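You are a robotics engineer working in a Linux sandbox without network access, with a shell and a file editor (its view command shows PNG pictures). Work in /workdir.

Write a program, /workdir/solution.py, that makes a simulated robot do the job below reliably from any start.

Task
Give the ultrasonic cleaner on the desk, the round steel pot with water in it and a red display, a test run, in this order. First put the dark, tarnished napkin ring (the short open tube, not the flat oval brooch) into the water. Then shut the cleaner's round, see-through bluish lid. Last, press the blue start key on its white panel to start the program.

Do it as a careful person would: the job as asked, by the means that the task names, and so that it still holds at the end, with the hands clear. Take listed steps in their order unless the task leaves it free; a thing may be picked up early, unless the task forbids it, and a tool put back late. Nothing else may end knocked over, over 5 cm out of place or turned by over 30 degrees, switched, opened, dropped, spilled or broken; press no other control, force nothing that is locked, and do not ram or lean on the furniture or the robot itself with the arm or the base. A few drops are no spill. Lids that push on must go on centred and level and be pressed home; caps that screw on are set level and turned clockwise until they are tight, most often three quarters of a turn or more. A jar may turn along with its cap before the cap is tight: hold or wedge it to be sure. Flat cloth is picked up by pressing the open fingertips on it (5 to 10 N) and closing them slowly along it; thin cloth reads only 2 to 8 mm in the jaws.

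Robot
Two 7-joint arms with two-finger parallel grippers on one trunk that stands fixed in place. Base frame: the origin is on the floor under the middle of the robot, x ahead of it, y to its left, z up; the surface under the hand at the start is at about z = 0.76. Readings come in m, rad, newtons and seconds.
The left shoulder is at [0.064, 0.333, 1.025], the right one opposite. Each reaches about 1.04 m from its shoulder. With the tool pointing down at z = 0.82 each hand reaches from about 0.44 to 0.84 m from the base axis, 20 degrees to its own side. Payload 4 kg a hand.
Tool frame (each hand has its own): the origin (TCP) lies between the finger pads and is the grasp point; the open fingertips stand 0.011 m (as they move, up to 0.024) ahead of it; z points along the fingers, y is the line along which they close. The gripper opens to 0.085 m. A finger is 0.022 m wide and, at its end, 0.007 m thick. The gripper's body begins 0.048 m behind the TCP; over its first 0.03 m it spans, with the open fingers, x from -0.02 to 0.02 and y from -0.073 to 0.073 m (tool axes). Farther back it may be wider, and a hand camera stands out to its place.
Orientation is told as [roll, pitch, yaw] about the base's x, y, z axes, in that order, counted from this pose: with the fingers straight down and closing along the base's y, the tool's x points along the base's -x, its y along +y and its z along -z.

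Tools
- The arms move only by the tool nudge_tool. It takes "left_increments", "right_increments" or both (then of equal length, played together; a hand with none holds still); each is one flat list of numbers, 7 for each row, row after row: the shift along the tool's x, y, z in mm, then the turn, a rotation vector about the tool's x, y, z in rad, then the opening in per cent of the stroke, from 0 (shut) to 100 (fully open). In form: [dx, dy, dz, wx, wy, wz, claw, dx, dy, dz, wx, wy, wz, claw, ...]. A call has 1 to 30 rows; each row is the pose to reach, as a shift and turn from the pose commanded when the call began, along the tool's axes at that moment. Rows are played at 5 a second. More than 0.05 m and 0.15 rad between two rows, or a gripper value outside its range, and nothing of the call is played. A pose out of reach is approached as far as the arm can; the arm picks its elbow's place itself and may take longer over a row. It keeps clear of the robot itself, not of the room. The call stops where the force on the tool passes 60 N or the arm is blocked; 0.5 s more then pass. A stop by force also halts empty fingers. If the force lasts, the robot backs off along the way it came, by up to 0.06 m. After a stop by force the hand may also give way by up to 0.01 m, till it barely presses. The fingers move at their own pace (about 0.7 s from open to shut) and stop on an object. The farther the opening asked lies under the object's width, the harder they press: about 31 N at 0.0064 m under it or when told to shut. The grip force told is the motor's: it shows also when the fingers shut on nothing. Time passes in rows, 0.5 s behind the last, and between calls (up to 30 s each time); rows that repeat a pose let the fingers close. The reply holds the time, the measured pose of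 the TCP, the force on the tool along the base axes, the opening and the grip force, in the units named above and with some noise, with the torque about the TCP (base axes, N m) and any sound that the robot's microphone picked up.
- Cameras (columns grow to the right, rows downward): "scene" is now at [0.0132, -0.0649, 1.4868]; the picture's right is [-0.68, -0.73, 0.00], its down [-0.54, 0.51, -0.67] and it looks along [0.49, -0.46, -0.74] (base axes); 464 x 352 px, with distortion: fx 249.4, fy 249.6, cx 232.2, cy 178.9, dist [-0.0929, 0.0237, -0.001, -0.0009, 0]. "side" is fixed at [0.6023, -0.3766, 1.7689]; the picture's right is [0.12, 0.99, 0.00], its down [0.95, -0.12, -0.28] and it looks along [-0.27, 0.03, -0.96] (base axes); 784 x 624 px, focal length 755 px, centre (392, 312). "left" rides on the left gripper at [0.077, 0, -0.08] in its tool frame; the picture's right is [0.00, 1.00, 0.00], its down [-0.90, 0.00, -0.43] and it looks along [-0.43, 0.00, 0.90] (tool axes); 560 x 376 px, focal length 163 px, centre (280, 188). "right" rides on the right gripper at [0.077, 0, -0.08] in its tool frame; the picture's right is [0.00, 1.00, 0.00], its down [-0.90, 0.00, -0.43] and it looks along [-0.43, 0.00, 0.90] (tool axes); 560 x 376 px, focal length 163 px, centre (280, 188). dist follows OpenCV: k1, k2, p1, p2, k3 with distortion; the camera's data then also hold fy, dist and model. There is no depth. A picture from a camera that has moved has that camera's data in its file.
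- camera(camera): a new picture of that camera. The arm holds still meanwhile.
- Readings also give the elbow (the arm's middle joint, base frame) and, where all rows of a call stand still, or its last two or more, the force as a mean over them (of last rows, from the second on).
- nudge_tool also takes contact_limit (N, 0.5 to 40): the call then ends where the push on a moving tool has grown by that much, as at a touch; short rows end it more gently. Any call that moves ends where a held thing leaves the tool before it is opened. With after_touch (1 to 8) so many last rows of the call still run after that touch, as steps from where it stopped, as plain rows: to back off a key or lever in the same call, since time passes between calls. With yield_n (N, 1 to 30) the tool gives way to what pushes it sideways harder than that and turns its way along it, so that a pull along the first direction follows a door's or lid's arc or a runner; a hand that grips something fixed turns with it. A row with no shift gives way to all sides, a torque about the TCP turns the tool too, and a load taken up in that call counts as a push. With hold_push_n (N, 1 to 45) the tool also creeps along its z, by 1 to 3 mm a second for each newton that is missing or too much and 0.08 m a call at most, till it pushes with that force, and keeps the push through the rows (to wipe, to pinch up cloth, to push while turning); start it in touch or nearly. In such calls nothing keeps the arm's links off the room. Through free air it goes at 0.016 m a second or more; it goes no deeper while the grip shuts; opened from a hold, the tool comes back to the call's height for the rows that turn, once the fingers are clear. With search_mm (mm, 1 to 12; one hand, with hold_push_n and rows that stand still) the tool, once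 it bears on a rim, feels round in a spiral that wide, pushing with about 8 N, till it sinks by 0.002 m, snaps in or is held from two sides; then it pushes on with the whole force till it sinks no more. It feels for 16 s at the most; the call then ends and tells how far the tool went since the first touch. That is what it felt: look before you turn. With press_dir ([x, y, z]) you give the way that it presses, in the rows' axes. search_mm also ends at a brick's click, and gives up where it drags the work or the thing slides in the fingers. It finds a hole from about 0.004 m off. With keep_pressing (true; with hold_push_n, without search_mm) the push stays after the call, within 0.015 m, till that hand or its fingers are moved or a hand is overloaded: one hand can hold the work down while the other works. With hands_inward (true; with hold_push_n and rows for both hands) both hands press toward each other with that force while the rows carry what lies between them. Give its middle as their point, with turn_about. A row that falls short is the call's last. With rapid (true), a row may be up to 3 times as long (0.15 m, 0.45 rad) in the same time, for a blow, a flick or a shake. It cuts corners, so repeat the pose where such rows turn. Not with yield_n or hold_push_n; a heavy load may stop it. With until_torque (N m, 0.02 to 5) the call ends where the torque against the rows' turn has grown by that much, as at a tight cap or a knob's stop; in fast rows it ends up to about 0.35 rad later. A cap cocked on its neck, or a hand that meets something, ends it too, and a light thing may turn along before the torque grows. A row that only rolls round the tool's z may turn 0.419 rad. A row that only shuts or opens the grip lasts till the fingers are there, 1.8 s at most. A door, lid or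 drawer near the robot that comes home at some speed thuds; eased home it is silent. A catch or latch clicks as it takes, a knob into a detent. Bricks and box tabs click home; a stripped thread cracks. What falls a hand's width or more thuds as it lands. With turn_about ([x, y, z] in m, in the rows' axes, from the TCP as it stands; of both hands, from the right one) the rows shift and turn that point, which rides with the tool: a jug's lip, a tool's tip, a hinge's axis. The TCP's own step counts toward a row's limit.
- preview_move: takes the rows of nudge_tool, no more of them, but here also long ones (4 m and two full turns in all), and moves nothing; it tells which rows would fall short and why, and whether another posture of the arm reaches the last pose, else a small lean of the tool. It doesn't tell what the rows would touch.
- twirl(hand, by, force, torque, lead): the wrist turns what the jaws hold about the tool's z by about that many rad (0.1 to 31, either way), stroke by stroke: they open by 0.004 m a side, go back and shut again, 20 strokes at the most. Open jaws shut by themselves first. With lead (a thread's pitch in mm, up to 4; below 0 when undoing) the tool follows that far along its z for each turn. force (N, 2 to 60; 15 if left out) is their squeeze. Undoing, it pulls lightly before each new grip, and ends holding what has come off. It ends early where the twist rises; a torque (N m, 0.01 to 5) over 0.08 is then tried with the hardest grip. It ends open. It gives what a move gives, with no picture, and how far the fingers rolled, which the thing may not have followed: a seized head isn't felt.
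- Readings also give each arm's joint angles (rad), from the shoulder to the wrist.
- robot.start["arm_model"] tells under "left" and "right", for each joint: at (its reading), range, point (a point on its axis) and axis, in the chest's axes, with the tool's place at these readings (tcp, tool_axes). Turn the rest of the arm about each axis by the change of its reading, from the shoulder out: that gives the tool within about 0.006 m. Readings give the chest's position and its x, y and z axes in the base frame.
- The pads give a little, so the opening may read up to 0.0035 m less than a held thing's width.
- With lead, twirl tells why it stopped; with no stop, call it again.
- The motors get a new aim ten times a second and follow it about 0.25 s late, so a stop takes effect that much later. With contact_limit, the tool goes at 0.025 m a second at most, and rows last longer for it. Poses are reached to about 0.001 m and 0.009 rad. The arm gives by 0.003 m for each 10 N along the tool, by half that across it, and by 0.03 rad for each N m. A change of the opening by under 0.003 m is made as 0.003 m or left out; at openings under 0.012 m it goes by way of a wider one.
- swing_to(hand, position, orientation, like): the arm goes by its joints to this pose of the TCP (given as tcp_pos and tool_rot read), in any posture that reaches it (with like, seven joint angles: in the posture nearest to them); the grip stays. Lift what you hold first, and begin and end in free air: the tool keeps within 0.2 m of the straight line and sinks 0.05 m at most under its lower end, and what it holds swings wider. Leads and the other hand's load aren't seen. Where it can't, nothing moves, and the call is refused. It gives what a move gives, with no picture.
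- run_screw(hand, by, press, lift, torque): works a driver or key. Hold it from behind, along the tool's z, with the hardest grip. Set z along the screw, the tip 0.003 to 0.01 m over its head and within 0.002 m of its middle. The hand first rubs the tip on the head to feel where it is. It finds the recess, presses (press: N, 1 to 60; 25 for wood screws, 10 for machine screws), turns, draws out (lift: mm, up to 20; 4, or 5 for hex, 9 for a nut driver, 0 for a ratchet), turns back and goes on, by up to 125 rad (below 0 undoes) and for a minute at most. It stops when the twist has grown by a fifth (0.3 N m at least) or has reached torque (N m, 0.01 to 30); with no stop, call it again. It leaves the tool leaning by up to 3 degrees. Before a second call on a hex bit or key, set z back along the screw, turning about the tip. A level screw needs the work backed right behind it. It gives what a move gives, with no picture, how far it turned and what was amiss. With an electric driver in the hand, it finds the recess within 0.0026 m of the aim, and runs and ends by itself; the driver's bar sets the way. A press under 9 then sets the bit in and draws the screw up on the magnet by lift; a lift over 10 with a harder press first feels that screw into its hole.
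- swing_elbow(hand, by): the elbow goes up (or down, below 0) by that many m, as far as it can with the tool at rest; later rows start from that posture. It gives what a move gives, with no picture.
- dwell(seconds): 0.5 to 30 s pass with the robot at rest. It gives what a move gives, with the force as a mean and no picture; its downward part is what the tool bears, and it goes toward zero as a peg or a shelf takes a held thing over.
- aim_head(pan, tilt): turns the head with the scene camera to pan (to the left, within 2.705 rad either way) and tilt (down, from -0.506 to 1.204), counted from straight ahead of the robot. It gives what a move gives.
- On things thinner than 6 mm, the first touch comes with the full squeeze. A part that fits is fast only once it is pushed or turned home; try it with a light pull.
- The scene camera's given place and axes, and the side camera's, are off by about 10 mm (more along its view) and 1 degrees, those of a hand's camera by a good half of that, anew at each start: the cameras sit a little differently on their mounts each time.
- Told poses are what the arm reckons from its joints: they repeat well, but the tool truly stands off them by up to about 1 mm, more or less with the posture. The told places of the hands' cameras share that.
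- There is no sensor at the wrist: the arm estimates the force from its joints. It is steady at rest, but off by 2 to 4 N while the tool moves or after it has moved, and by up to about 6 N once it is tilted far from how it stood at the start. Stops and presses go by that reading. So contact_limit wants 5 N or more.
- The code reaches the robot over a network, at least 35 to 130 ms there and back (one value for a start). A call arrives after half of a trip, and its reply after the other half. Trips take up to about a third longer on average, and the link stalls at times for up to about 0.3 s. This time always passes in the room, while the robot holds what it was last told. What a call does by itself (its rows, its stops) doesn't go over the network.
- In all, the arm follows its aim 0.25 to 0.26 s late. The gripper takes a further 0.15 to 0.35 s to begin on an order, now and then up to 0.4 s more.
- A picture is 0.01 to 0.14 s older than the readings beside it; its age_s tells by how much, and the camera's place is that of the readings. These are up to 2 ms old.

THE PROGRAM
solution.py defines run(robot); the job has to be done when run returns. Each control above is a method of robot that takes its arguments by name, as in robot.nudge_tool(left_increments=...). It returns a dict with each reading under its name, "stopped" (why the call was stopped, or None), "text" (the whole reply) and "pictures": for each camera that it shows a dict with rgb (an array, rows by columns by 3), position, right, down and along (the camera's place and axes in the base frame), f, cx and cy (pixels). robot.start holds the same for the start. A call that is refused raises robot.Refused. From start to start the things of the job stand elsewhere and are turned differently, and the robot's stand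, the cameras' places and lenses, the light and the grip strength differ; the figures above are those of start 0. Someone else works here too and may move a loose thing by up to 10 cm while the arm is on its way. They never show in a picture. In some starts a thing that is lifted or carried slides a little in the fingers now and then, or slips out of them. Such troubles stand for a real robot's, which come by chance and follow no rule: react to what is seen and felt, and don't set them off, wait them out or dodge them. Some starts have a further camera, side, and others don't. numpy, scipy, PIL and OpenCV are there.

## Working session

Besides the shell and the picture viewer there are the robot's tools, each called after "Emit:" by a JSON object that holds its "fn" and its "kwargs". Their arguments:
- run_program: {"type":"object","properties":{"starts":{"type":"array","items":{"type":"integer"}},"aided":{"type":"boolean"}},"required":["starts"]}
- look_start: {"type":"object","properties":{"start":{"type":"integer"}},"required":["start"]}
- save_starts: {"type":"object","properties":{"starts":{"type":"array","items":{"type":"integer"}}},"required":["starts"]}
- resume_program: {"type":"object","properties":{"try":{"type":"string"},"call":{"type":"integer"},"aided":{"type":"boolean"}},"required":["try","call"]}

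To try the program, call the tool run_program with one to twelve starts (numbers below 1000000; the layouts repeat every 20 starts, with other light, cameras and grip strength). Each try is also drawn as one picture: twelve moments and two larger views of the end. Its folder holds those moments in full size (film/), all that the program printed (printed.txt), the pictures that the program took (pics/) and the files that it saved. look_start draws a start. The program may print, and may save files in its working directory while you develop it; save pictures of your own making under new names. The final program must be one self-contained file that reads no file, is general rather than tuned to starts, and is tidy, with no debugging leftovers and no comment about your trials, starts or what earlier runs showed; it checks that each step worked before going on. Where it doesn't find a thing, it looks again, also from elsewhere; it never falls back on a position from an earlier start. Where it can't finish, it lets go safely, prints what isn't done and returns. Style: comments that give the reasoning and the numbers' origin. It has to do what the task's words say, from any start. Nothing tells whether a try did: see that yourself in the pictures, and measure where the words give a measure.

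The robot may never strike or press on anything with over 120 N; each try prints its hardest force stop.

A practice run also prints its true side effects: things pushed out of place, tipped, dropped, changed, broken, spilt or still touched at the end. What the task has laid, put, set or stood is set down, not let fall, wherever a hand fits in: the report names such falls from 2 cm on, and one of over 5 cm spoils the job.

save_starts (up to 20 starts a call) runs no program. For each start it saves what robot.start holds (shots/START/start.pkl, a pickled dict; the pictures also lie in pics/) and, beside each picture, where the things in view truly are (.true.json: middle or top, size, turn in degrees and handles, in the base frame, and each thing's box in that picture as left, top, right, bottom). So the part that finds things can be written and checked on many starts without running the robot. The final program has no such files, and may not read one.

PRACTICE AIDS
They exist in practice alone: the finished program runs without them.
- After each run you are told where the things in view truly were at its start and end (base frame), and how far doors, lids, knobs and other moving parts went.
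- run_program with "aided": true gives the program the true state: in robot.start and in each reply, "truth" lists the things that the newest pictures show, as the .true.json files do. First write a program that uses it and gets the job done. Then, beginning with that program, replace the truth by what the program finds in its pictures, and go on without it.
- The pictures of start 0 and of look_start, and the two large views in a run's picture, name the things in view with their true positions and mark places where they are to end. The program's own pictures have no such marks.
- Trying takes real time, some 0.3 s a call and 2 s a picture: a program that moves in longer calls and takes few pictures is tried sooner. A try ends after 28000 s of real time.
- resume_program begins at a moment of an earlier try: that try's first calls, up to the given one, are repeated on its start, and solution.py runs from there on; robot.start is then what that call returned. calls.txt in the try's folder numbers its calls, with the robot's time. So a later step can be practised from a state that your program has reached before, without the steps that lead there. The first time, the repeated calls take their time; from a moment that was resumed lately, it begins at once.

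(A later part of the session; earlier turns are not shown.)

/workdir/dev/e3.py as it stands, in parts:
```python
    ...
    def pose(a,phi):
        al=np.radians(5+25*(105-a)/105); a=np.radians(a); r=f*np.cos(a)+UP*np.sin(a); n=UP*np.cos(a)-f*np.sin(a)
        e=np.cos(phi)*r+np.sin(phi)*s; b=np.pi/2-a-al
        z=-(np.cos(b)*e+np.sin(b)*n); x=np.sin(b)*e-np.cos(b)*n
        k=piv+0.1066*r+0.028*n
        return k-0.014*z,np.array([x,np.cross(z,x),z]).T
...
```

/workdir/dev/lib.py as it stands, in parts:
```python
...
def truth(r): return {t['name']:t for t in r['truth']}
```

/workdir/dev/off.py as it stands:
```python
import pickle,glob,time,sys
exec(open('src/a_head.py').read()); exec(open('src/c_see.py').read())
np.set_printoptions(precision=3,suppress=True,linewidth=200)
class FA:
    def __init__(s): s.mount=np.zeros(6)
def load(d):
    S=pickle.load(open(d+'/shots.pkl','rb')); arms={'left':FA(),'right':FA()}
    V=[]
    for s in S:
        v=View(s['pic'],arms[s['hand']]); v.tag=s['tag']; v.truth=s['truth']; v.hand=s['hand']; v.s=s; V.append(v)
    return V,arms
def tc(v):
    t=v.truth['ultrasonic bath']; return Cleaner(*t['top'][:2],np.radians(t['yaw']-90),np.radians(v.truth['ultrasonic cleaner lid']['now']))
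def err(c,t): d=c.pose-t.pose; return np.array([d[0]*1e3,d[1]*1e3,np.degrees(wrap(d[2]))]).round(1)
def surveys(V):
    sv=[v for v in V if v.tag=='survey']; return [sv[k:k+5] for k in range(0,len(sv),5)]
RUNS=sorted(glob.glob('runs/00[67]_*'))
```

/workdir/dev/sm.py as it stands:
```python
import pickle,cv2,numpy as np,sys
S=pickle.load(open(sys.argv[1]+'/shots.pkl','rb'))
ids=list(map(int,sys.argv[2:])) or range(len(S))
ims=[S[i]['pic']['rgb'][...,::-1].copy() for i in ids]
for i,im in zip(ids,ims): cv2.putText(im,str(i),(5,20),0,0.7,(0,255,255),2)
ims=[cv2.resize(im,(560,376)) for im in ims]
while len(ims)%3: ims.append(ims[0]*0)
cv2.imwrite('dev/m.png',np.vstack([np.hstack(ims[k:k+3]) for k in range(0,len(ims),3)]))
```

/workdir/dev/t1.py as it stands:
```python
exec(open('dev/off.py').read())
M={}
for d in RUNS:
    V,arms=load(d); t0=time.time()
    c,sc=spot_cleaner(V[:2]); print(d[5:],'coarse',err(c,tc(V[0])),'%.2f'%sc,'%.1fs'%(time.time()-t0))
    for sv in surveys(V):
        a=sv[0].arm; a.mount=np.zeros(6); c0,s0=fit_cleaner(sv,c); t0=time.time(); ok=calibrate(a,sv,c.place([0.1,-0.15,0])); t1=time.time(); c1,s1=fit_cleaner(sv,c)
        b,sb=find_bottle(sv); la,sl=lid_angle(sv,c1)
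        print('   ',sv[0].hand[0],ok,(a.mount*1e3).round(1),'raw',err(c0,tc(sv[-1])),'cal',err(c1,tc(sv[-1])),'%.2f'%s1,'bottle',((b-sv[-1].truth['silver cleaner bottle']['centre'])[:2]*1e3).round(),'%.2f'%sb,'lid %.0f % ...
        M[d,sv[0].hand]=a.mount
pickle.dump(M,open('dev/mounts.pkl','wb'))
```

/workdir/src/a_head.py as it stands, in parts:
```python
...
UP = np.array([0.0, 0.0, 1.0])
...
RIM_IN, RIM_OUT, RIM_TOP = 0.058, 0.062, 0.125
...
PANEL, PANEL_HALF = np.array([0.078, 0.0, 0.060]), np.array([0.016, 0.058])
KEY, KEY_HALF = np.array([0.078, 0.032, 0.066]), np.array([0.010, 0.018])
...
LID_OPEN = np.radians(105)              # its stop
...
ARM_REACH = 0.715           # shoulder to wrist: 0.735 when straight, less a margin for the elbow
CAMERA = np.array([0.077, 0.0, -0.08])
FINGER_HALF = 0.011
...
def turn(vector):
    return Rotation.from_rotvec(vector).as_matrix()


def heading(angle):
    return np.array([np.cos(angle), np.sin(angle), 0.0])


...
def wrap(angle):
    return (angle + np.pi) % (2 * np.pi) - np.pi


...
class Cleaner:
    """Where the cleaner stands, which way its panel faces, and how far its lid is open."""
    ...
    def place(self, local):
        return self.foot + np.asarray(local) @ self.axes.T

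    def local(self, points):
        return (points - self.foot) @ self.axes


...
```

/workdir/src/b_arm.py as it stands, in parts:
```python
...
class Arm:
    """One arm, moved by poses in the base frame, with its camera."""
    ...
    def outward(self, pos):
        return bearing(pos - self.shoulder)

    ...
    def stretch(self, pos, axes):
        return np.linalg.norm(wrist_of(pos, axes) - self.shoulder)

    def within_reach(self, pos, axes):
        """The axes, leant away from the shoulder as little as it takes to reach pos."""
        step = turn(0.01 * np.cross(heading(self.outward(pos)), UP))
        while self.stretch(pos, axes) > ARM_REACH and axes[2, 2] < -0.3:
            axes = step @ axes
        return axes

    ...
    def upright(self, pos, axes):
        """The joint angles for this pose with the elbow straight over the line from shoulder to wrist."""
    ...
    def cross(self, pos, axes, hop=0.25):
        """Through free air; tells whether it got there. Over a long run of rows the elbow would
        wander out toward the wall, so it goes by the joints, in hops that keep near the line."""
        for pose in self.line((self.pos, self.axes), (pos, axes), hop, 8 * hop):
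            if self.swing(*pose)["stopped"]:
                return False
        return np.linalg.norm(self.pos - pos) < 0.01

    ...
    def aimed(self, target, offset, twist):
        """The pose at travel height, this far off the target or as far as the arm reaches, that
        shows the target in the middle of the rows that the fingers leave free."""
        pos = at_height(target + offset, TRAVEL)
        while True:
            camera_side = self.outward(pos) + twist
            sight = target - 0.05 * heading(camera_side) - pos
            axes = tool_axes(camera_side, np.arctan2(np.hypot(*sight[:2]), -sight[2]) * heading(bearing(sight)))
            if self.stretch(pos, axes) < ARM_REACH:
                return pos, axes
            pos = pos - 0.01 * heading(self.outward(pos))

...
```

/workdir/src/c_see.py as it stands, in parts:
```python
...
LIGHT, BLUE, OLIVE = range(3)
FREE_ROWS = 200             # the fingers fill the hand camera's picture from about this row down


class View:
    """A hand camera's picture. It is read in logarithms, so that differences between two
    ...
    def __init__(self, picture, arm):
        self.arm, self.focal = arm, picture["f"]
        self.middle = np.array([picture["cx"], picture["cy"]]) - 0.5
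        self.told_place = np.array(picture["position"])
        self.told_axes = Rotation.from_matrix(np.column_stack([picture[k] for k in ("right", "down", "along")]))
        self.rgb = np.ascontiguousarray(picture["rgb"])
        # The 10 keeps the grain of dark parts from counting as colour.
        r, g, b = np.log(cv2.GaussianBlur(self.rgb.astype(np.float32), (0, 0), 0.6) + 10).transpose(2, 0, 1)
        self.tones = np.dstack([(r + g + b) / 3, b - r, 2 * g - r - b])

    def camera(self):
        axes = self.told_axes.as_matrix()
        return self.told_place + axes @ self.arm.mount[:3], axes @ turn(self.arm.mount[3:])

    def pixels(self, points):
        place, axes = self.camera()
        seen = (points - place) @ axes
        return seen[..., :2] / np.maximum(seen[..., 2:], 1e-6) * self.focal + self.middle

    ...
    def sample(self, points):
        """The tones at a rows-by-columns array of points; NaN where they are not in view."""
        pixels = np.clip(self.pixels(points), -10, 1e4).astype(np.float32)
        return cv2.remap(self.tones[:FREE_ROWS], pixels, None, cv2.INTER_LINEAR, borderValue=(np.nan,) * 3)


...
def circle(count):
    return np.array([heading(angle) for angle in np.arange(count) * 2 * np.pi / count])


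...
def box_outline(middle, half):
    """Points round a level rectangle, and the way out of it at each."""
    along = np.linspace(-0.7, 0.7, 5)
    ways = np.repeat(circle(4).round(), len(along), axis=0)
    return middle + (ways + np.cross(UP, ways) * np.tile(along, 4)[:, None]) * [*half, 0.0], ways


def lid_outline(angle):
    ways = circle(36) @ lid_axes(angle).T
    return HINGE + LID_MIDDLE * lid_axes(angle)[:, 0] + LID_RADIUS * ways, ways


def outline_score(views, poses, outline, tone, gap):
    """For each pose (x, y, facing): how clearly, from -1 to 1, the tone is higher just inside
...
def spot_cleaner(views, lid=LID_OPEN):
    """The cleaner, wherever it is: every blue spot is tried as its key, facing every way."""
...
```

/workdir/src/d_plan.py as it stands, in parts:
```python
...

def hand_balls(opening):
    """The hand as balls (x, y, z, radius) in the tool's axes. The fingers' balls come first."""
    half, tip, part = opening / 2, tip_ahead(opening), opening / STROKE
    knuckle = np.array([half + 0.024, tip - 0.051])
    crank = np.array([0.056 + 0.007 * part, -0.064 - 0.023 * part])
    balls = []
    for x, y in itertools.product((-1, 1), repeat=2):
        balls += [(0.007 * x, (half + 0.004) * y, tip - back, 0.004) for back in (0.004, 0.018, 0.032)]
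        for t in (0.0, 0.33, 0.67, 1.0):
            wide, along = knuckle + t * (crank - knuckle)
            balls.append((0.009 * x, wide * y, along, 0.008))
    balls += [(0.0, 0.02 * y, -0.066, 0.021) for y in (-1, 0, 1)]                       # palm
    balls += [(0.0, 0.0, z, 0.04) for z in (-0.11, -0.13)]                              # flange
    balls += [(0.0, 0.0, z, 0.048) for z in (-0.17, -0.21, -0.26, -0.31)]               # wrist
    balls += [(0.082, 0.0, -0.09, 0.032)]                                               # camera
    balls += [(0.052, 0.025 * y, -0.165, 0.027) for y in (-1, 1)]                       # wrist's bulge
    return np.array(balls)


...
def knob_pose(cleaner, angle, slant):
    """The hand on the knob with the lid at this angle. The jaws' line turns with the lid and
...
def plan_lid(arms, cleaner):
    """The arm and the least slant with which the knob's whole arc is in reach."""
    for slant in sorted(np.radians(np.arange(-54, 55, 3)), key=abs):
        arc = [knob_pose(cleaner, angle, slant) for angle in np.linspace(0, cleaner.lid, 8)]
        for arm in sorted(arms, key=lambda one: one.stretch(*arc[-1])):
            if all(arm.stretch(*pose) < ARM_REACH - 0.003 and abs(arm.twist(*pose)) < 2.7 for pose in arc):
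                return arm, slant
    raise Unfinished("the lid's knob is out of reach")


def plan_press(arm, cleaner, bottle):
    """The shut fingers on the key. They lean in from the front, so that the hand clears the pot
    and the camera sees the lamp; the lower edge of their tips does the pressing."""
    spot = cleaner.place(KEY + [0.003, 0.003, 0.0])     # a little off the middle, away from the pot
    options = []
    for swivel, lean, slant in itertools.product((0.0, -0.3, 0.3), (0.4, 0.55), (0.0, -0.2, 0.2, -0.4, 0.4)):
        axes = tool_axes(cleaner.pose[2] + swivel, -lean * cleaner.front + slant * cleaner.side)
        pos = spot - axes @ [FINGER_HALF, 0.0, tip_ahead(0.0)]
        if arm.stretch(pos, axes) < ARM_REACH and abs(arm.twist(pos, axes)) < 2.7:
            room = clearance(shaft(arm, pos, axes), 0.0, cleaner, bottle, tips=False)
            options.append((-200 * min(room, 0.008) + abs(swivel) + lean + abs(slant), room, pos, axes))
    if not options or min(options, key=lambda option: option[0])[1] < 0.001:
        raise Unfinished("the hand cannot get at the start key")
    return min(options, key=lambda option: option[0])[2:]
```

```bash
cd /workdir && python3 - <<'E'
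s=open('src/b_arm.py').read()
s=s.replace('''    def within_reach(self, pos, axes):
        """The axes, leant away from the shoulder as little as it takes to reach pos."""
        step = turn(0.01 * np.cross(heading(self.outward(pos)), UP))
        while self.stretch(pos, axes) > ARM_REACH and axes[2, 2] < -0.3:
''','''    def reaches(self, pos, axes):
        return self.stretch(pos, axes) < ARM_REACH and self.upright(pos, axes)[5] < WRIST_BEND

    def within_reach(self, pos, axes):
        """The axes, leant away from the shoulder as little as it takes to reach pos."""
        step = turn(0.01 * np.cross(heading(self.outward(pos)), UP))
        while not self.reaches(pos, axes) and axes[2, 2] < -0.3:
''')
s=s.replace("            if self.stretch(pos, axes) < ARM_REACH:\n                return pos, axes","            if self.reaches(pos, axes):\n                return pos, axes")
open('src/b_arm.py','w').write(s)
s=open('src/a_head.py').read()
s=s.replace('CAMERA = np.array','WRIST_BEND = 1.98           # that joint stops at 2.04\nCAMERA = np.array')
open('src/a_head.py','w').write(s)
s=open('src/d_plan.py').read()
s=s.replace("arm.stretch(*pose) < ARM_REACH - 0.003 and","arm.reaches(*pose) and").replace("if arm.stretch(pos, axes) < ARM_REACH and abs","if arm.reaches(pos, axes) and abs")
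open('src/d_plan.py','w').write(s)
E
cat > dev/t4.py <<'E'
import pickle,json,time
for f in 'a_head b_arm d_plan'.split(): exec(open('src/%s.py'%f).read())
np.set_printoptions(precision=2,suppress=True,linewidth=200)
st=pickle.load(open('shots/9/start.pkl','rb'))
class R: start=st
arms=[Arm(R,'left'),Arm(R,'right')]
import glob
L={}
for k in range(20):
    T={}
    for f in glob.glob('shots/%d/pics/*.true.json'%k):
        j=json.load(open(f)); j=j if isinstance(j,list) else j.get('things',j)
        for t in j: T[t['name']]=t
    b=T['ultrasonic bath']; L.setdefault((*b['top'][:2],b['yaw']),[]).append((k,T.get('napkin ring',{}).get('centre')))
pickle.dump(L,open('dev/layouts.pkl','wb'))
for key,v in L.items():
    cl=Cleaner(*key[:2],np.radians(key[2]-90)); bottle=cl.place([.08,.145,0]); print(key,[k for k,_ in v]); t=time.time()
    a,sl=plan_lid(arms,cl); print('  lid',a.hand,'%.2f'%sl,a.upright(*knob_pose(cl,cl.lid,sl)),a.upright(*knob_pose(cl,0,sl)))
    cl.lid=0; p,ax=plan_press(a,cl,bottle); print('  key',a.upright(p,ax),'%.1f'%(time.time()-t))
E
python3 dev/t4.py; python3 - <<'E'
import re
s=open('/workdir/dev/t1.py').read()
o=open('/workdir/dev/off.py').read()
o=o.replace("[sv[k:k+5] for k in range(0,len(sv),5)]","[sv[k:k+NS] for k in range(0,len(sv),NS)]").replace("def surveys(V):","def surveys(V,NS=6):")
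open('/workdir/dev/off.py','w').write(o)
open('/workdir/dev/t1.py','w').write(s.replace('in RUNS:',"in sorted(glob.glob('runs/009*')+glob.glob('runs/010*')):").replace("pickle.dump(M,open('dev/mounts.pkl','wb'))",""))
E
python3 dev/t1.py
```

```text
(0.46, -0.474, -180.0) [0]
  lid right 0.00 [-0.53  0.41  0.    1.51  0.09  1.18  2.06] [0.09 0.4  0.   1.88 0.55 0.98 1.14]
  key [0.15 0.48 0.   2.07 0.6  0.75 0.94] 0.0
(0.731, -0.081, -135.0) [1, 16]
  lid right 0.37 [ 0.17  0.98  0.    0.5  -0.1   1.31  2.08] [0.58 0.84 0.   1.04 0.44 1.04 1.96]
  key [0.63 0.94 0.   1.08 0.45 1.1  1.53] 0.0
(0.731, -0.01, -135.0) [2, 4, 8, 12, 13]
  lid right 0.42 [ 0.27  0.99  0.    0.5  -0.09  1.25  1.97] [0.66 0.94 0.   0.83 0.42 1.15 1.98]
  key [0.71 1.06 0.   0.81 0.42 1.27 1.52] 0.0
(0.696, -0.045, -135.0) [3, 5, 6, 11, 17]
  lid right 0.31 [ 0.25  0.92  0.    0.61 -0.05  1.3   2.02] [0.66 0.84 0.   1.05 0.46 1.1  1.83]
  key [0.71 0.93 0.   1.11 0.45 1.12 1.45] 0.0
(0.46, -0.474, 180.0) [7, 9, 10]
  lid right 0.00 [-0.53  0.41  0.    1.51  0.09  1.18  2.06] [0.09 0.4  0.   1.88 0.55 0.98 1.14]
  key [0.15 0.48 0.   2.07 0.6  0.75 0.94] 0.0
(0.767, -0.045, -135.0) [14, 15]
  lid right 0.52 [ 0.19  0.99  0.    0.54 -0.17  1.13  2.04] [0.57 0.93 0.   0.85 0.38 1.07 2.17]
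  key [0.64 1.08 0.   0.77 0.42 1.26 1.59] 0.0
(0.696, -0.116, -135.0) [18, 19]
  lid right 0.26 [ 0.15  0.92  0.    0.6  -0.06  1.36  2.13] [0.57 0.76 0.   1.22 0.48 1.   1.82]
  key [0.61 0.83 0.   1.32 0.48 0.98 1.47] 0.0
009_start12 coarse [-0.3 -4.2  0.3] 0.56 0.1s
    l True [ -5.6   7.6 -12.1   0.2  -2.1  -2.1] raw [-1.3 -5.5  0.8] cal [ 1.6 -1.7  0.1] 0.32 bottle [-2. -5.] 0.67 lid 104 0.56 0.6 0.1
    r True [  2.8   6.5 -12.4  -8.5  -9.1   4.6] raw [3.1 4.2 0.1] cal [ 1.2 -0.2  0.1] 0.44 bottle [ 0. -2.] 0.76 lid 105 0.49 0.8 0.1
    r True [ 3.2  3.  -4.7 -9.5 -8.2  1.6] raw [3.1 4.2 0.2] cal [0.7 1.5 0.4] 0.50 bottle [ 6. -0.] 0.78 lid 105 0.48 0.7 0.1
009_start6 coarse [-1.9 -3.   1. ] 0.51 0.1s
    l True [-6.1 -3.8  6.7  8.8  3.  11.1] raw [-4.  -0.5  0.3] cal [-0.4 -0.5  0.3] 0.43 bottle [4. 2.] 0.56 lid 104 0.53 0.5 0.1
    r True [-4.8  0.   6.9 -1.  -1.4 10.1] raw [5.3 0.  1. ] cal [-0.4  0.2  0. ] 0.58 bottle [ 4. -1.] 0.76 lid 105 0.62 0.7 0.1
    r True [-4.5 -1.   8.8 -1.   1.3  2. ] raw [6.  0.  0.8] cal [0.1 0.7 0.6] 0.58 bottle [ 6. -0.] 0.74 lid 104 0.60 0.7 0.1
009_start7 coarse [  -3.1 -133.  -170. ] 0.34 0.1s
    r False [0. 0. 0. 0. 0. 0.] raw [ -13.1 -121.6 -176.3] cal [ -13.1 -121.6 -176.3] 0.05 bottle [ 2. -2.] 0.74 lid 48 0.29 0.3 0.1
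    r False [0. 0. 0. 0. 0. 0.] raw [ -12.2 -122.5 -170. ] cal [ -12.2 -122.5 -170. ] 0.04 bottle [ 2. -0.] 0.79 lid 46 0.24 0.4 0.2
009_start8 coarse [-3.  -4.   0.3] 0.53 0.1s
    l True [-0.3  7.1 -4.4 16.9 -4.7  3.9] raw [-0.2 -0.5 -0.1] cal [ 0.2 -2.  -0.6] 0.31 bottle [-6. -2.] 0.67 lid 102 0.60 0.6 0.1
    r True [ -0.4   5.   -1.3   1.9 -11.3   4.5] raw [5.7 2.5 1.6] cal [0.7 0.2 0.6] 0.51 bottle [ 2. -2.] 0.79 lid 105 0.54 0.7 0.1
    r True [  0.1   4.9  -2.    1.7 -12.5   4.9] raw [5.5 1.5 1.2] cal [1.  0.  0.7] 0.49 bottle [ 2. -2.] 0.77 lid 105 0.51 0.7 0.1
009_start9 coarse [  43.7 -237.6  112. ] 0.31 0.1s
    r False [0. 0. 0. 0. 0. 0.] raw [  42.1 -234.9  105.1] cal [  42.1 -234.9  105.1] 0.04 bottle [-1. -5.] 0.56 lid 54 0.08 0.3 0.1
    r True [-4.3 -0.4  8.7  3.9  2.   8.5] raw [  41.2 -236.1  105.1] cal [  34.6 -233.8  107.8] 0.02 bottle [ 1. -3.] 0.61 lid 53 0.06 0.7 0.1
```

```bash
cd /workdir && python3 dev/sm.py runs/009_start9 0 1 2 3 4 5 6 7 13
```

```text
(no output)
```

View /workdir/dev/m.png

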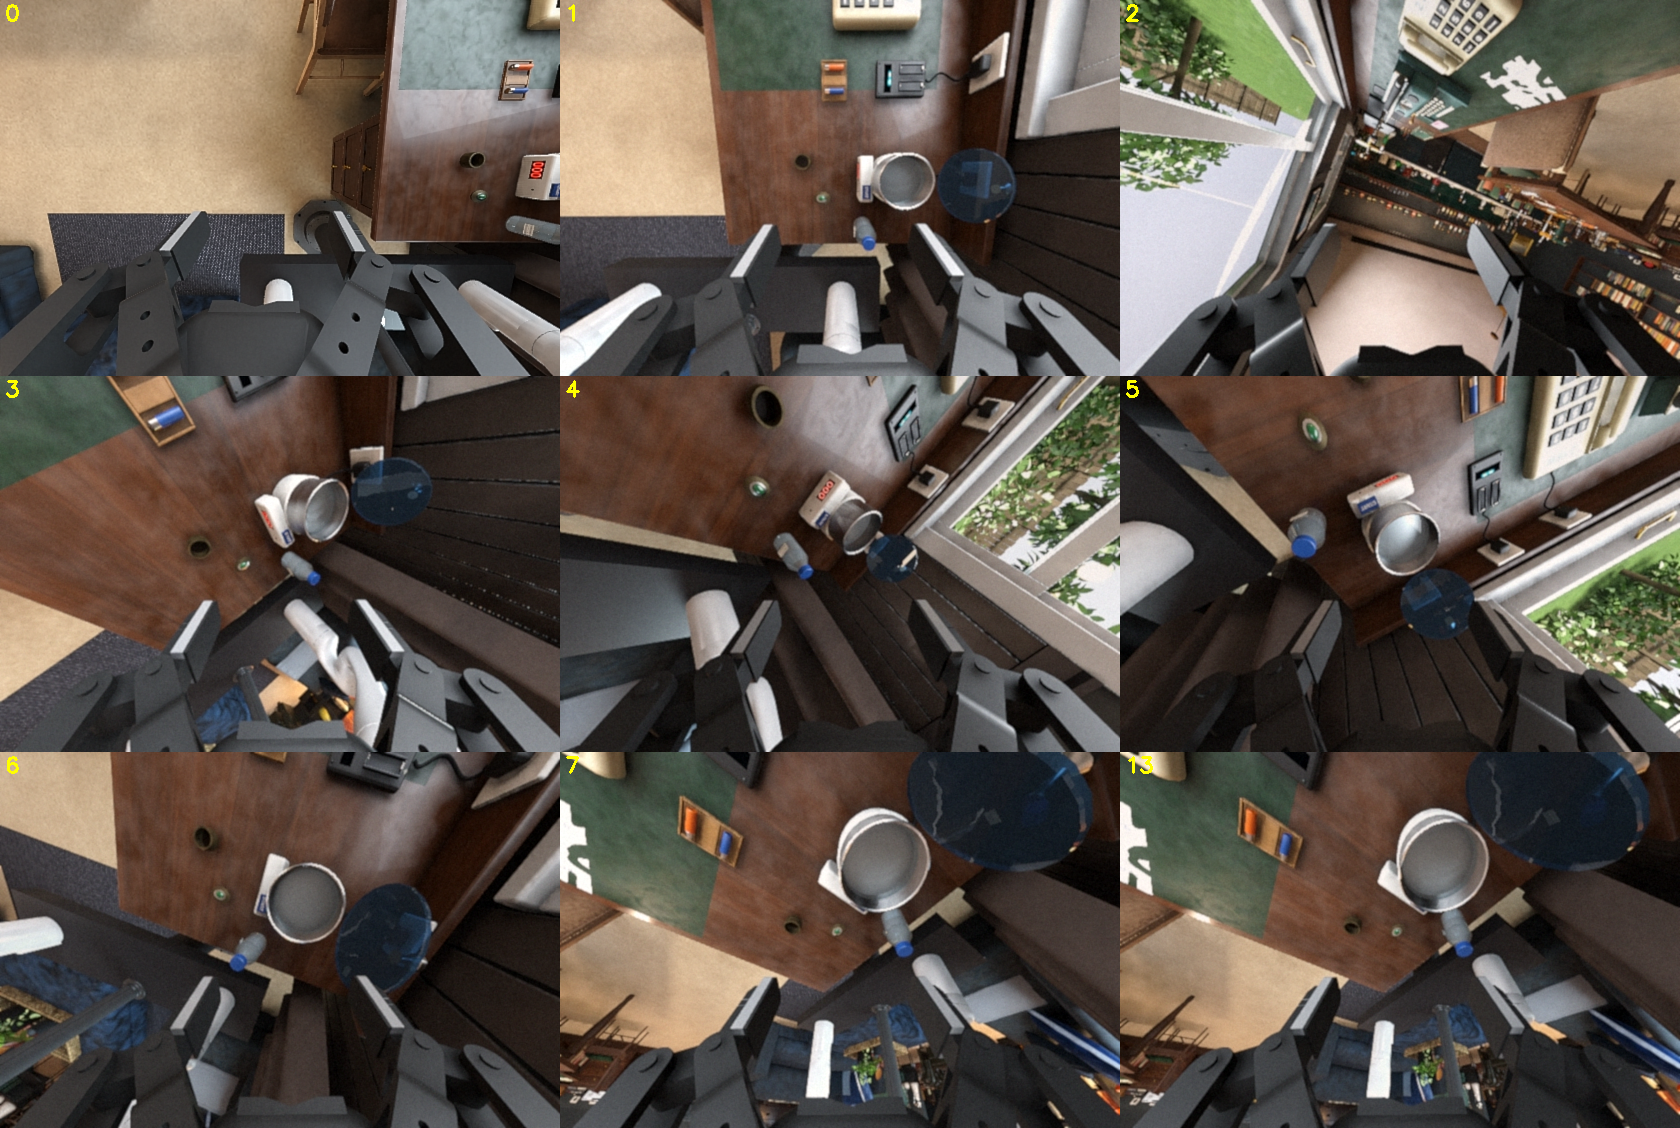

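```bash
cd /workdir && python3 - <<'E'
s=open('src/c_see.py').read()
s=s.replace("FREE_ROWS = 200             # the fingers fill the hand camera's picture from about this row down\n","PALM_ROW = 265              # the knuckles and the palm fill the picture from about this row down\n")
s=s.replace('''        self.tones = np.dstack([(r + g + b) / 3, b - r, 2 * g - r - b])
''','''        self.tones = np.dstack([(r + g + b) / 3, b - r, 2 * g - r - b])
        self.tones[PALM_ROW:] = np.nan
        margin = 0.005 if arm.calibrated else 0.012
        for *ball, radius in hand_balls(arm.opening)[:FINGER_BALLS]:
            centre = arm.pos + arm.axes @ ball
            depth = (centre - self.told_place) @ picture["along"]
            if depth > 0.05:
                cv2.circle(self.tones, tuple(int(value) for value in self.pixels(centre)),
                           int(self.focal * (radius + margin) / depth), (np.nan,) * 3, -1)
''')
s=s.replace("self.tones[:FREE_ROWS]","self.tones")
open('src/c_see.py','w').write(s)
s=open('src/d_plan.py').read()
s=s.replace('def hand_balls(opening):','FINGER_BALLS = 28\n\n\ndef hand_balls(opening):')
open('src/d_plan.py','w').write(s)
E
cat > dev/off.py <<'E'
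import pickle,glob,time,sys
for f in 'a_head b_arm c_see d_plan'.split(): exec(open('src/%s.py'%f).read())
np.set_printoptions(precision=3,suppress=True,linewidth=200)
class FA:
    def __init__(s): s.mount=np.zeros(6); s.calibrated=False
def load(d,mounts=None):
    S=pickle.load(open(d+'/shots.pkl','rb')); arms={'left':FA(),'right':FA()}
    for h,a in arms.items():
        if mounts and (d,h) in mounts: a.mount=mounts[d,h]; a.calibrated=True
    V=[]
    for s in S:
        a=arms[s['hand']]; a.pos,a.axes,a.opening=s['pos'],s['axes'],s['opening']
        v=View(s['pic'],a); v.tag=s['tag']; v.truth=s['truth']; v.hand=s['hand']; v.s=s; V.append(v)
    return V,arms
def tc(v):
    t=v.truth['ultrasonic bath']; return Cleaner(*t['top'][:2],np.radians(t['yaw']-90),np.radians(v.truth['ultrasonic cleaner lid']['now']))
def err(c,t): d=c.pose-t.pose; return np.array([d[0]*1e3,d[1]*1e3,np.degrees(wrap(d[2]))]).round(1)
def surveys(V):
    sv=[v for v in V if v.tag=='survey']; n=6 if len(sv)%6==0 else 5
    return [sv[k:k+n] for k in range(0,len(sv),n)]
def sheet(ims,n=3,name='dev/m.png'):
    ims=list(ims)
    while len(ims)%n: ims.append(ims[0]*0)
    cv2.imwrite(name,np.vstack([np.hstack(ims[k:k+n]) for k in range(0,len(ims),n)]))
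def masked(v):
    im=v.rgb[...,::-1].copy(); m=np.isnan(v.tones[...,0]); im[m]=im[m]//2+np.array([0,0,100],np.uint8); return im
RUNS=sorted(glob.glob('runs/00[679]_*'))
E
cat > dev/t5.py <<'E'
exec(open('dev/off.py').read())
M=pickle.load(open('dev/mounts.pkl','rb'))
V,_=load('runs/007_start8'); W,_=load('runs/007_start8',M); 
t={}
for i,v in enumerate(V): t.setdefault(v.tag,i)
sheet([masked(V[0]),masked(V[1])]+[masked(W[t[k]]) for k in ('hover','hover2','held','carry','inpot','knob','key1')])
for d in RUNS:
    V,arms=load(d); c,sc=spot_cleaner(V[:2]); T=tc(V[0]); 
    def parts(c,gap=0.007):
        p=c.pose[None]; w=circle(36); vs=V[:2]
        return np.array([outline_score(vs,p,*o,gap)[0] for o in((box_outline(KEY,KEY_HALF),BLUE),(lid_outline(LID_OPEN),BLUE),((RIM_TOP*UP+RIM_OUT*w,w),BLUE),((RIM_TOP*UP+RIM_OUT*w,w),LIGHT),(box_outline(PANEL,PANEL_HALF),LIGHT))])
    print(d[5:],err(c,T),'%.2f'%sc,parts(c))
E
python3 dev/t5.py
```

```text
006_start1 [ 3.6 -1.2 -0.3] 0.42 [0.406 0.484 0.277 0.164 0.512]
006_start12 [-0.3 -4.7 -1. ] 0.59 [0.515 0.857 0.328 0.226 0.667]
006_start15 [-3.3 11.6 -1. ] 0.33 [0.331 0.299 0.282 0.339 0.411]
007_start10 [-1.2  4.7 -0.7] 0.48 [0.297 0.836 0.157 0.024 0.649]
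007_start11 [-0.4 -2.   1. ] 0.44 [0.406 0.63  0.246 0.193 0.474]
007_start14 [-0.9 -1.4 -0.3] 0.52 [0.446 0.688 0.314 0.154 0.618]
007_start18 [-4.7 -2.5 -0.3] 0.51 [0.522 0.662 0.269 0.042 0.578]
007_start6 [-4.8 -3.4  0.3] 0.49 [0.467 0.702 0.221 0.005 0.583]
007_start7 [-6.5  3.7 -0.7] 0.49 [0.453 0.827 0.138 0.07  0.538]
007_start8 [-3.7 -4.8 -0.3] 0.49 [0.412 0.732 0.264 0.306 0.555]
007_start9 [-1.4 -2.2 -1.3] 0.48 [ 0.513  0.655  0.098 -0.075  0.652]
009_start12 [-0.3 -4.2  0.3] 0.56 [0.542 0.626 0.423 0.426 0.65 ]
009_start6 [-1.9 -3.   1. ] 0.51 [0.6   0.705 0.249 0.054 0.469]
009_start7 [-5.4  1.9 -2. ] 0.61 [0.504 0.892 0.315 0.242 0.726]
009_start8 [-3.  -4.   0.3] 0.53 [0.506 0.6   0.422 0.401 0.581]
009_start9 [ 0.5  0.6 -0.7] 0.51 [ 0.511  0.646  0.142 -0.145  0.749]
```

View /workdir/dev/m.png

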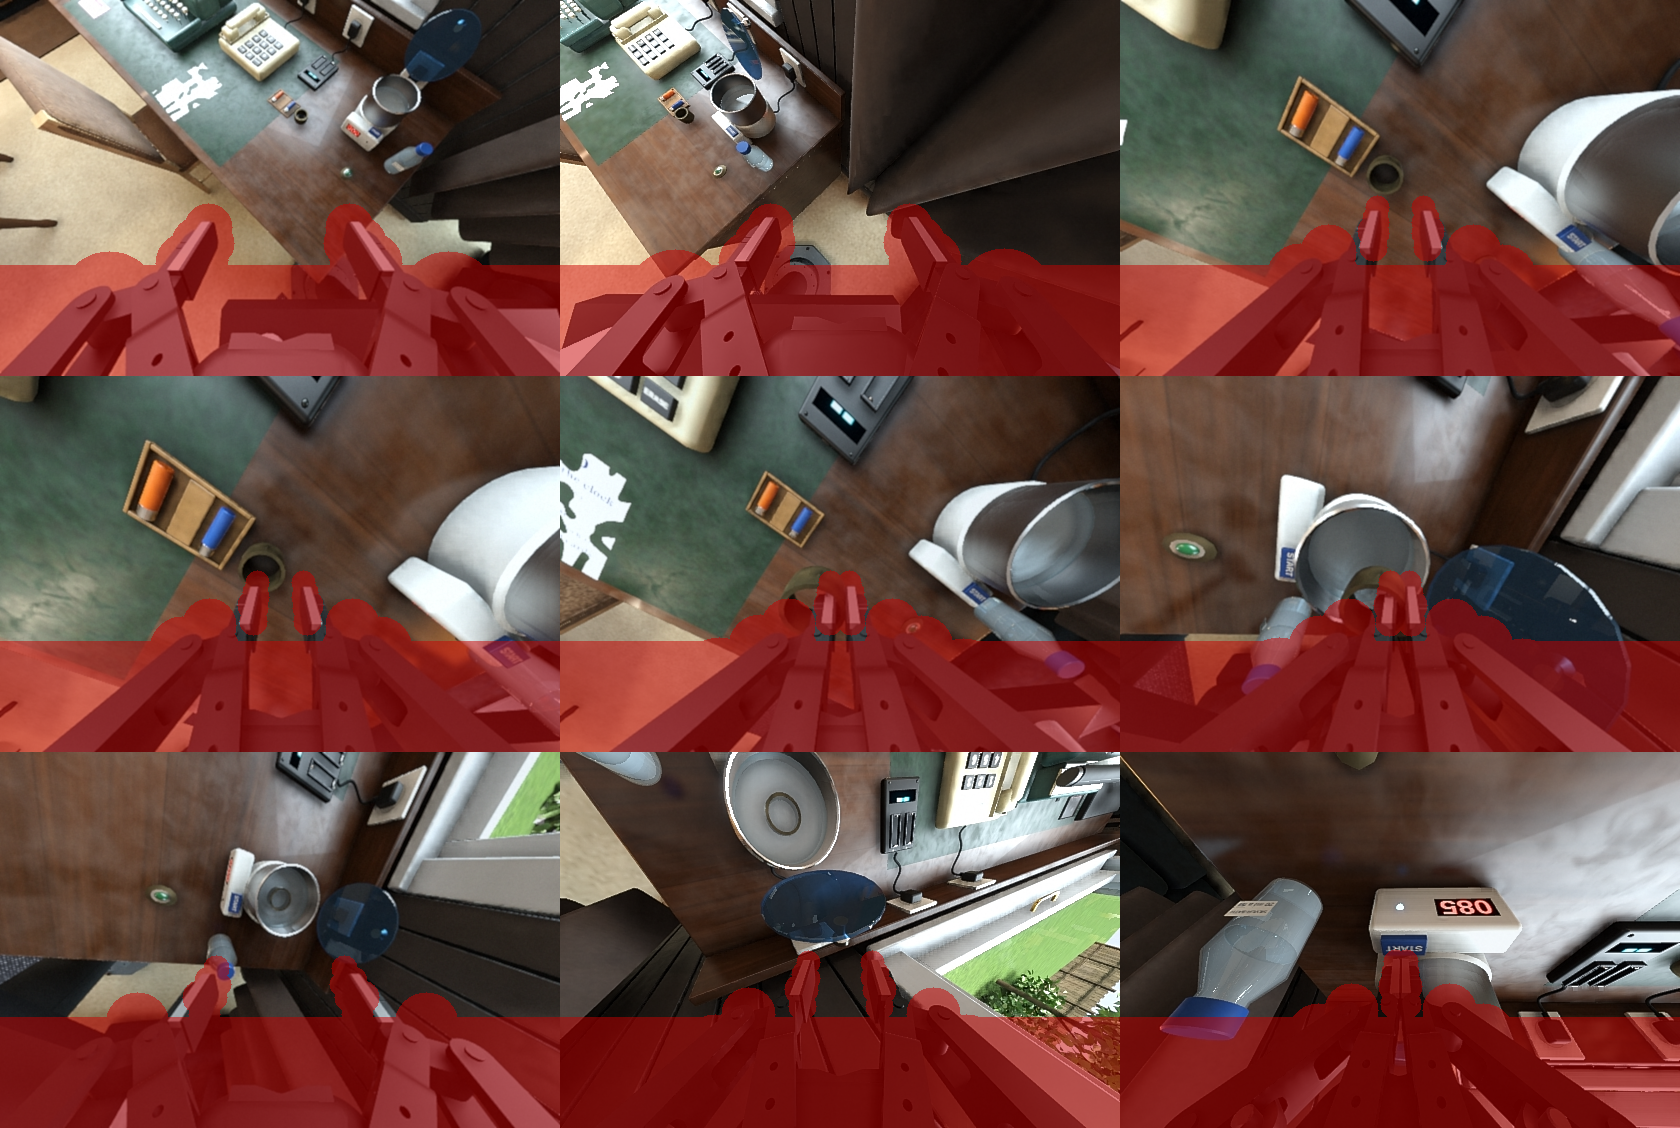

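```bash
cd /workdir && cat > dev/t6.py <<'E'
exec(open('dev/off.py').read())
L=pickle.load(open('dev/layouts.pkl','rb'))
for key,v in L.items():
    cl=Cleaner(*key[:2],np.radians(key[2]-90))
    for k,r in v[:2]:
        st=pickle.load(open('shots/%d/start.pkl'%k,'rb'))
        print(key,k,'L',np.array(st['left_tcp_pos']),'R',np.array(st['right_tcp_pos']),'Rloc',cl.local(np.array(st['right_tcp_pos']))[:2],'elbow',cl.local(np.array(st['right_elbow']))[:2],'sh',cl.local(np.array([.06,-.33,1]))[:2],'perch',cl.local(np.array([.45,-.33,1]))[:2])
# plan views in the cleaner's frame at floor-ish and hand height
ims=[]
for d,ids in (('runs/009_start12',(1,)),('runs/009_start9',(1,)),('runs/009_start8',(1,))):
    V,_=load(d)
    for i in ids:
        v=V[i]; cl=tc(v); im=(255*(v.rgb[...,::-1]/255.)**0.5).astype(np.uint8).copy()
        for f,col in ((-0.05,(0,255,0)),(-0.1,(0,255,255)),(-0.15,(0,0,255))):
            for s in (0.3,0.4,0.5):
                p=v.pixels(cl.place([[f,s,z] for z in np.linspace(-0.76,0.4,30)])); cv2.polylines(im,[p.astype(np.int32)],False,col,1)
        ims.append(im)
sheet(ims)
E
python3 dev/t6.py; python3 -c "
import cv2,numpy as np
a=[cv2.imread('/workdir/shots/%d/pics/000_scene.png'%k) for k in (12,9,8)]
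a=[cv2.resize((255*(x/255.)**0.6).astype('uint8'),(560,425)) for x in a]
m=cv2.imread('/workdir/dev/m.png'); cv2.imwrite('/workdir/dev/m.png',np.vstack([m,np.hstack(a)]))"
```

```text
(0.46, -0.474, -180.0) 0 L [ 0.37  -0.062  1.149] R [ 0.394 -0.488  1.147] Rloc [-0.014  0.066] elbow [0.143 0.338] sh [0.144 0.4  ] perch [0.144 0.01 ]
(0.731, -0.081, -135.0) 1 L [0.352 0.132 1.179] R [ 0.382 -0.257  1.133] Rloc [0.123 0.372] elbow [0.12  0.684] sh [0.298 0.651] perch [0.023 0.375]
(0.731, -0.081, -135.0) 16 L [0.35  0.138 1.164] R [ 0.319 -0.199  1.219] Rloc [0.208 0.375] elbow [0.246 0.675] sh [0.298 0.651] perch [0.023 0.375]
(0.731, -0.01, -135.0) 2 L [0.348 0.143 1.159] R [ 0.435 -0.151  1.141] Rloc [0.11  0.309] elbow [0.171 0.617] sh [0.248 0.701] perch [-0.028  0.425]
(0.731, -0.01, -135.0) 4 L [0.423 0.18  1.131] R [ 0.345 -0.15   1.193] Rloc [0.174 0.372] elbow [0.236 0.675] sh [0.248 0.701] perch [-0.028  0.425]
(0.696, -0.045, -135.0) 3 L [0.332 0.176 1.206] R [ 0.346 -0.148  1.166] Rloc [0.175 0.321] elbow [0.226 0.63 ] sh [0.248 0.651] perch [-0.028  0.375]
(0.696, -0.045, -135.0) 5 L [0.435 0.149 1.099] R [ 0.406 -0.216  1.147] Rloc [0.084 0.326] elbow [0.167 0.629] sh [0.248 0.651] perch [-0.028  0.375]
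(0.46, -0.474, 180.0) 7 L [ 0.371 -0.064  1.144] R [ 0.315 -0.443  1.203] Rloc [0.031 0.145] elbow [0.157 0.425] sh [0.144 0.4  ] perch [0.144 0.01 ]
(0.46, -0.474, 180.0) 9 L [ 0.376 -0.01   1.229] R [ 0.46  -0.492  1.099] Rloc [-0.018  0.   ] elbow [0.172 0.251] sh [0.144 0.4  ] perch [0.144 0.01 ]
(0.767, -0.045, -135.0) 14 L [0.348 0.142 1.157] R [ 0.347 -0.146  1.188] Rloc [0.226 0.368] elbow [0.286 0.672] sh [0.298 0.701] perch [0.023 0.426]
(0.767, -0.045, -135.0) 15 L [0.31  0.574 1.099] R [ 0.358 -0.117  1.168] Rloc [0.239 0.34 ] elbow [0.283 0.65 ] sh [0.298 0.701] perch [0.023 0.426]
(0.696, -0.116, -135.0) 18 L [0.366 0.084 1.199] R [ 0.342 -0.158  1.203] Rloc [0.22 0.28] elbow [0.288 0.581] sh [0.298 0.601] perch [0.023 0.325]
(0.696, -0.116, -135.0) 19 L [0.353 0.131 1.195] R [ 0.328 -0.185  1.209] Rloc [0.212 0.309] elbow [0.294 0.604] sh [0.298 0.601] perch [0.023 0.325]
```

View /workdir/dev/m.png

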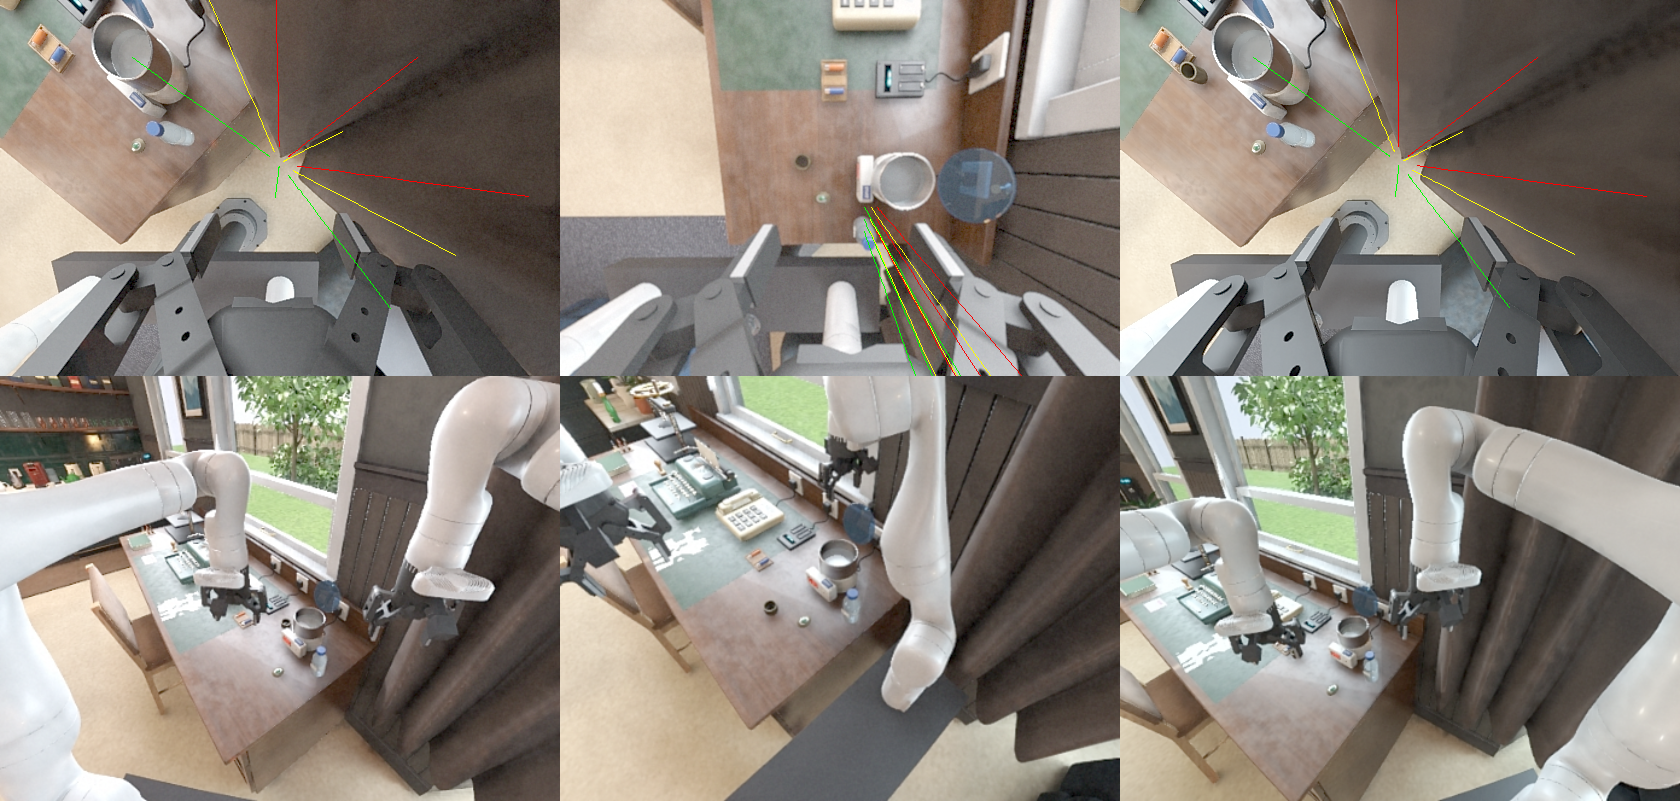

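```bash
cd /workdir && cat > dev/t7.py <<'E'
exec(open('dev/off.py').read())
for d in ('runs/009_start8','runs/007_start8'):
    V,_=load(d)
    for v in V[:14]:
        s=v.s; R=s['axes'].T@v.told_axes.as_matrix()
        if v is V[0]: R0=R
        print(v.tag,v.hand[0],((v.told_place-s['pos'])@s['axes']-CAMERA)*1e3,Rotation.from_matrix(R0.T@R).as_rotvec()*1e3,s['pic']['age_s'],s['pic']['f'],s['pic']['cx'])
E
python3 dev/t7.py
```

```text
home l [0.014 0.463 1.241] [0. 0. 0.] 0.044 163.3 280.0
home r [ 0.65   0.323 -0.813] [-1.546  0.883 -1.577] 0.024 163.3 280.0
survey l [-0.163  0.666  0.935] [-2.721  0.104 -1.853] 0.025 163.3 280.0
survey l [0.112 0.532 1.024] [-2.509  0.73  -1.03 ] 0.045 163.3 280.0
survey l [0.078 0.292 0.927] [-1.518  0.306 -1.548] 0.04 163.3 280.0
survey l [0.366 0.208 1.076] [-2.27   0.474 -1.268] 0.036 163.3 280.0
survey l [0.165 0.428 0.974] [-0.206  1.259 -1.392] 0.046 163.3 280.0
survey l [-0.091  0.557  0.814] [-1.811 -0.617 -2.322] 0.048 163.3 280.0
survey r [ 0.897  0.436 -0.733] [-1.55  -0.306 -1.934] 0.033 163.3 280.0
survey r [ 0.803  0.37  -0.496] [-0.524  0.083 -1.216] 0.05 163.3 280.0
survey r [ 0.946  0.22  -0.389] [-0.776  1.174 -0.513] 0.052 163.3 280.0
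survey r [ 0.745  0.132 -0.438] [-2.261  2.455 -0.093] 0.042 163.3 280.0
survey r [ 1.417  0.7   -0.037] [-1.371  1.22  -0.421] 0.049 163.3 280.0
survey r [ 0.575  0.531 -0.732] [ 0.067  1.039 -1.226] 0.025 163.3 280.0
home l [0.175 0.451 1.138] [0. 0. 0.] 0.028 163.3 280.0
home r [ 0.804 -0.049 -0.588] [0.424 1.224 0.864] 0.052 163.3 280.0
survey l [0.522 0.589 0.951] [1.197 0.086 1.437] 0.054 163.3 280.0
survey l [-0.151  0.713  1.201] [-0.122  1.048  0.424] 0.03 163.3 280.0
survey l [0.137 0.644 0.944] [0.147 0.65  0.816] 0.047 163.3 280.0
survey l [0.028 0.415 0.702] [-1.063  0.461 -0.877] 0.028 163.3 280.0
survey l [0.197 0.805 0.931] [ 0.063 -1.233  1.424] 0.027 163.3 280.0
ring l [0.089 0.44  0.959] [ 0.926  1.116 -0.267] 0.031 163.3 280.0
hover l [0.359 0.513 2.101] [-1.461 -0.278  0.351] 0.055 163.3 280.0
hover2 l [0.001 0.546 0.047] [1.649 0.268 0.168] 0.053 163.3 280.0
held l [-0.127  0.586  1.269] [-0.919 -0.083 -0.796] 0.049 163.3 280.0
carry l [0.124 0.731 1.108] [0.589 0.183 0.922] 0.044 163.3 280.0
inpot l [0.378 0.332 1.224] [0.04  0.475 1.144] 0.031 163.3 280.0
survey r [ 0.862  0.223 -0.508] [-0.143  0.499  0.815] 0.027 163.3 280.0
```

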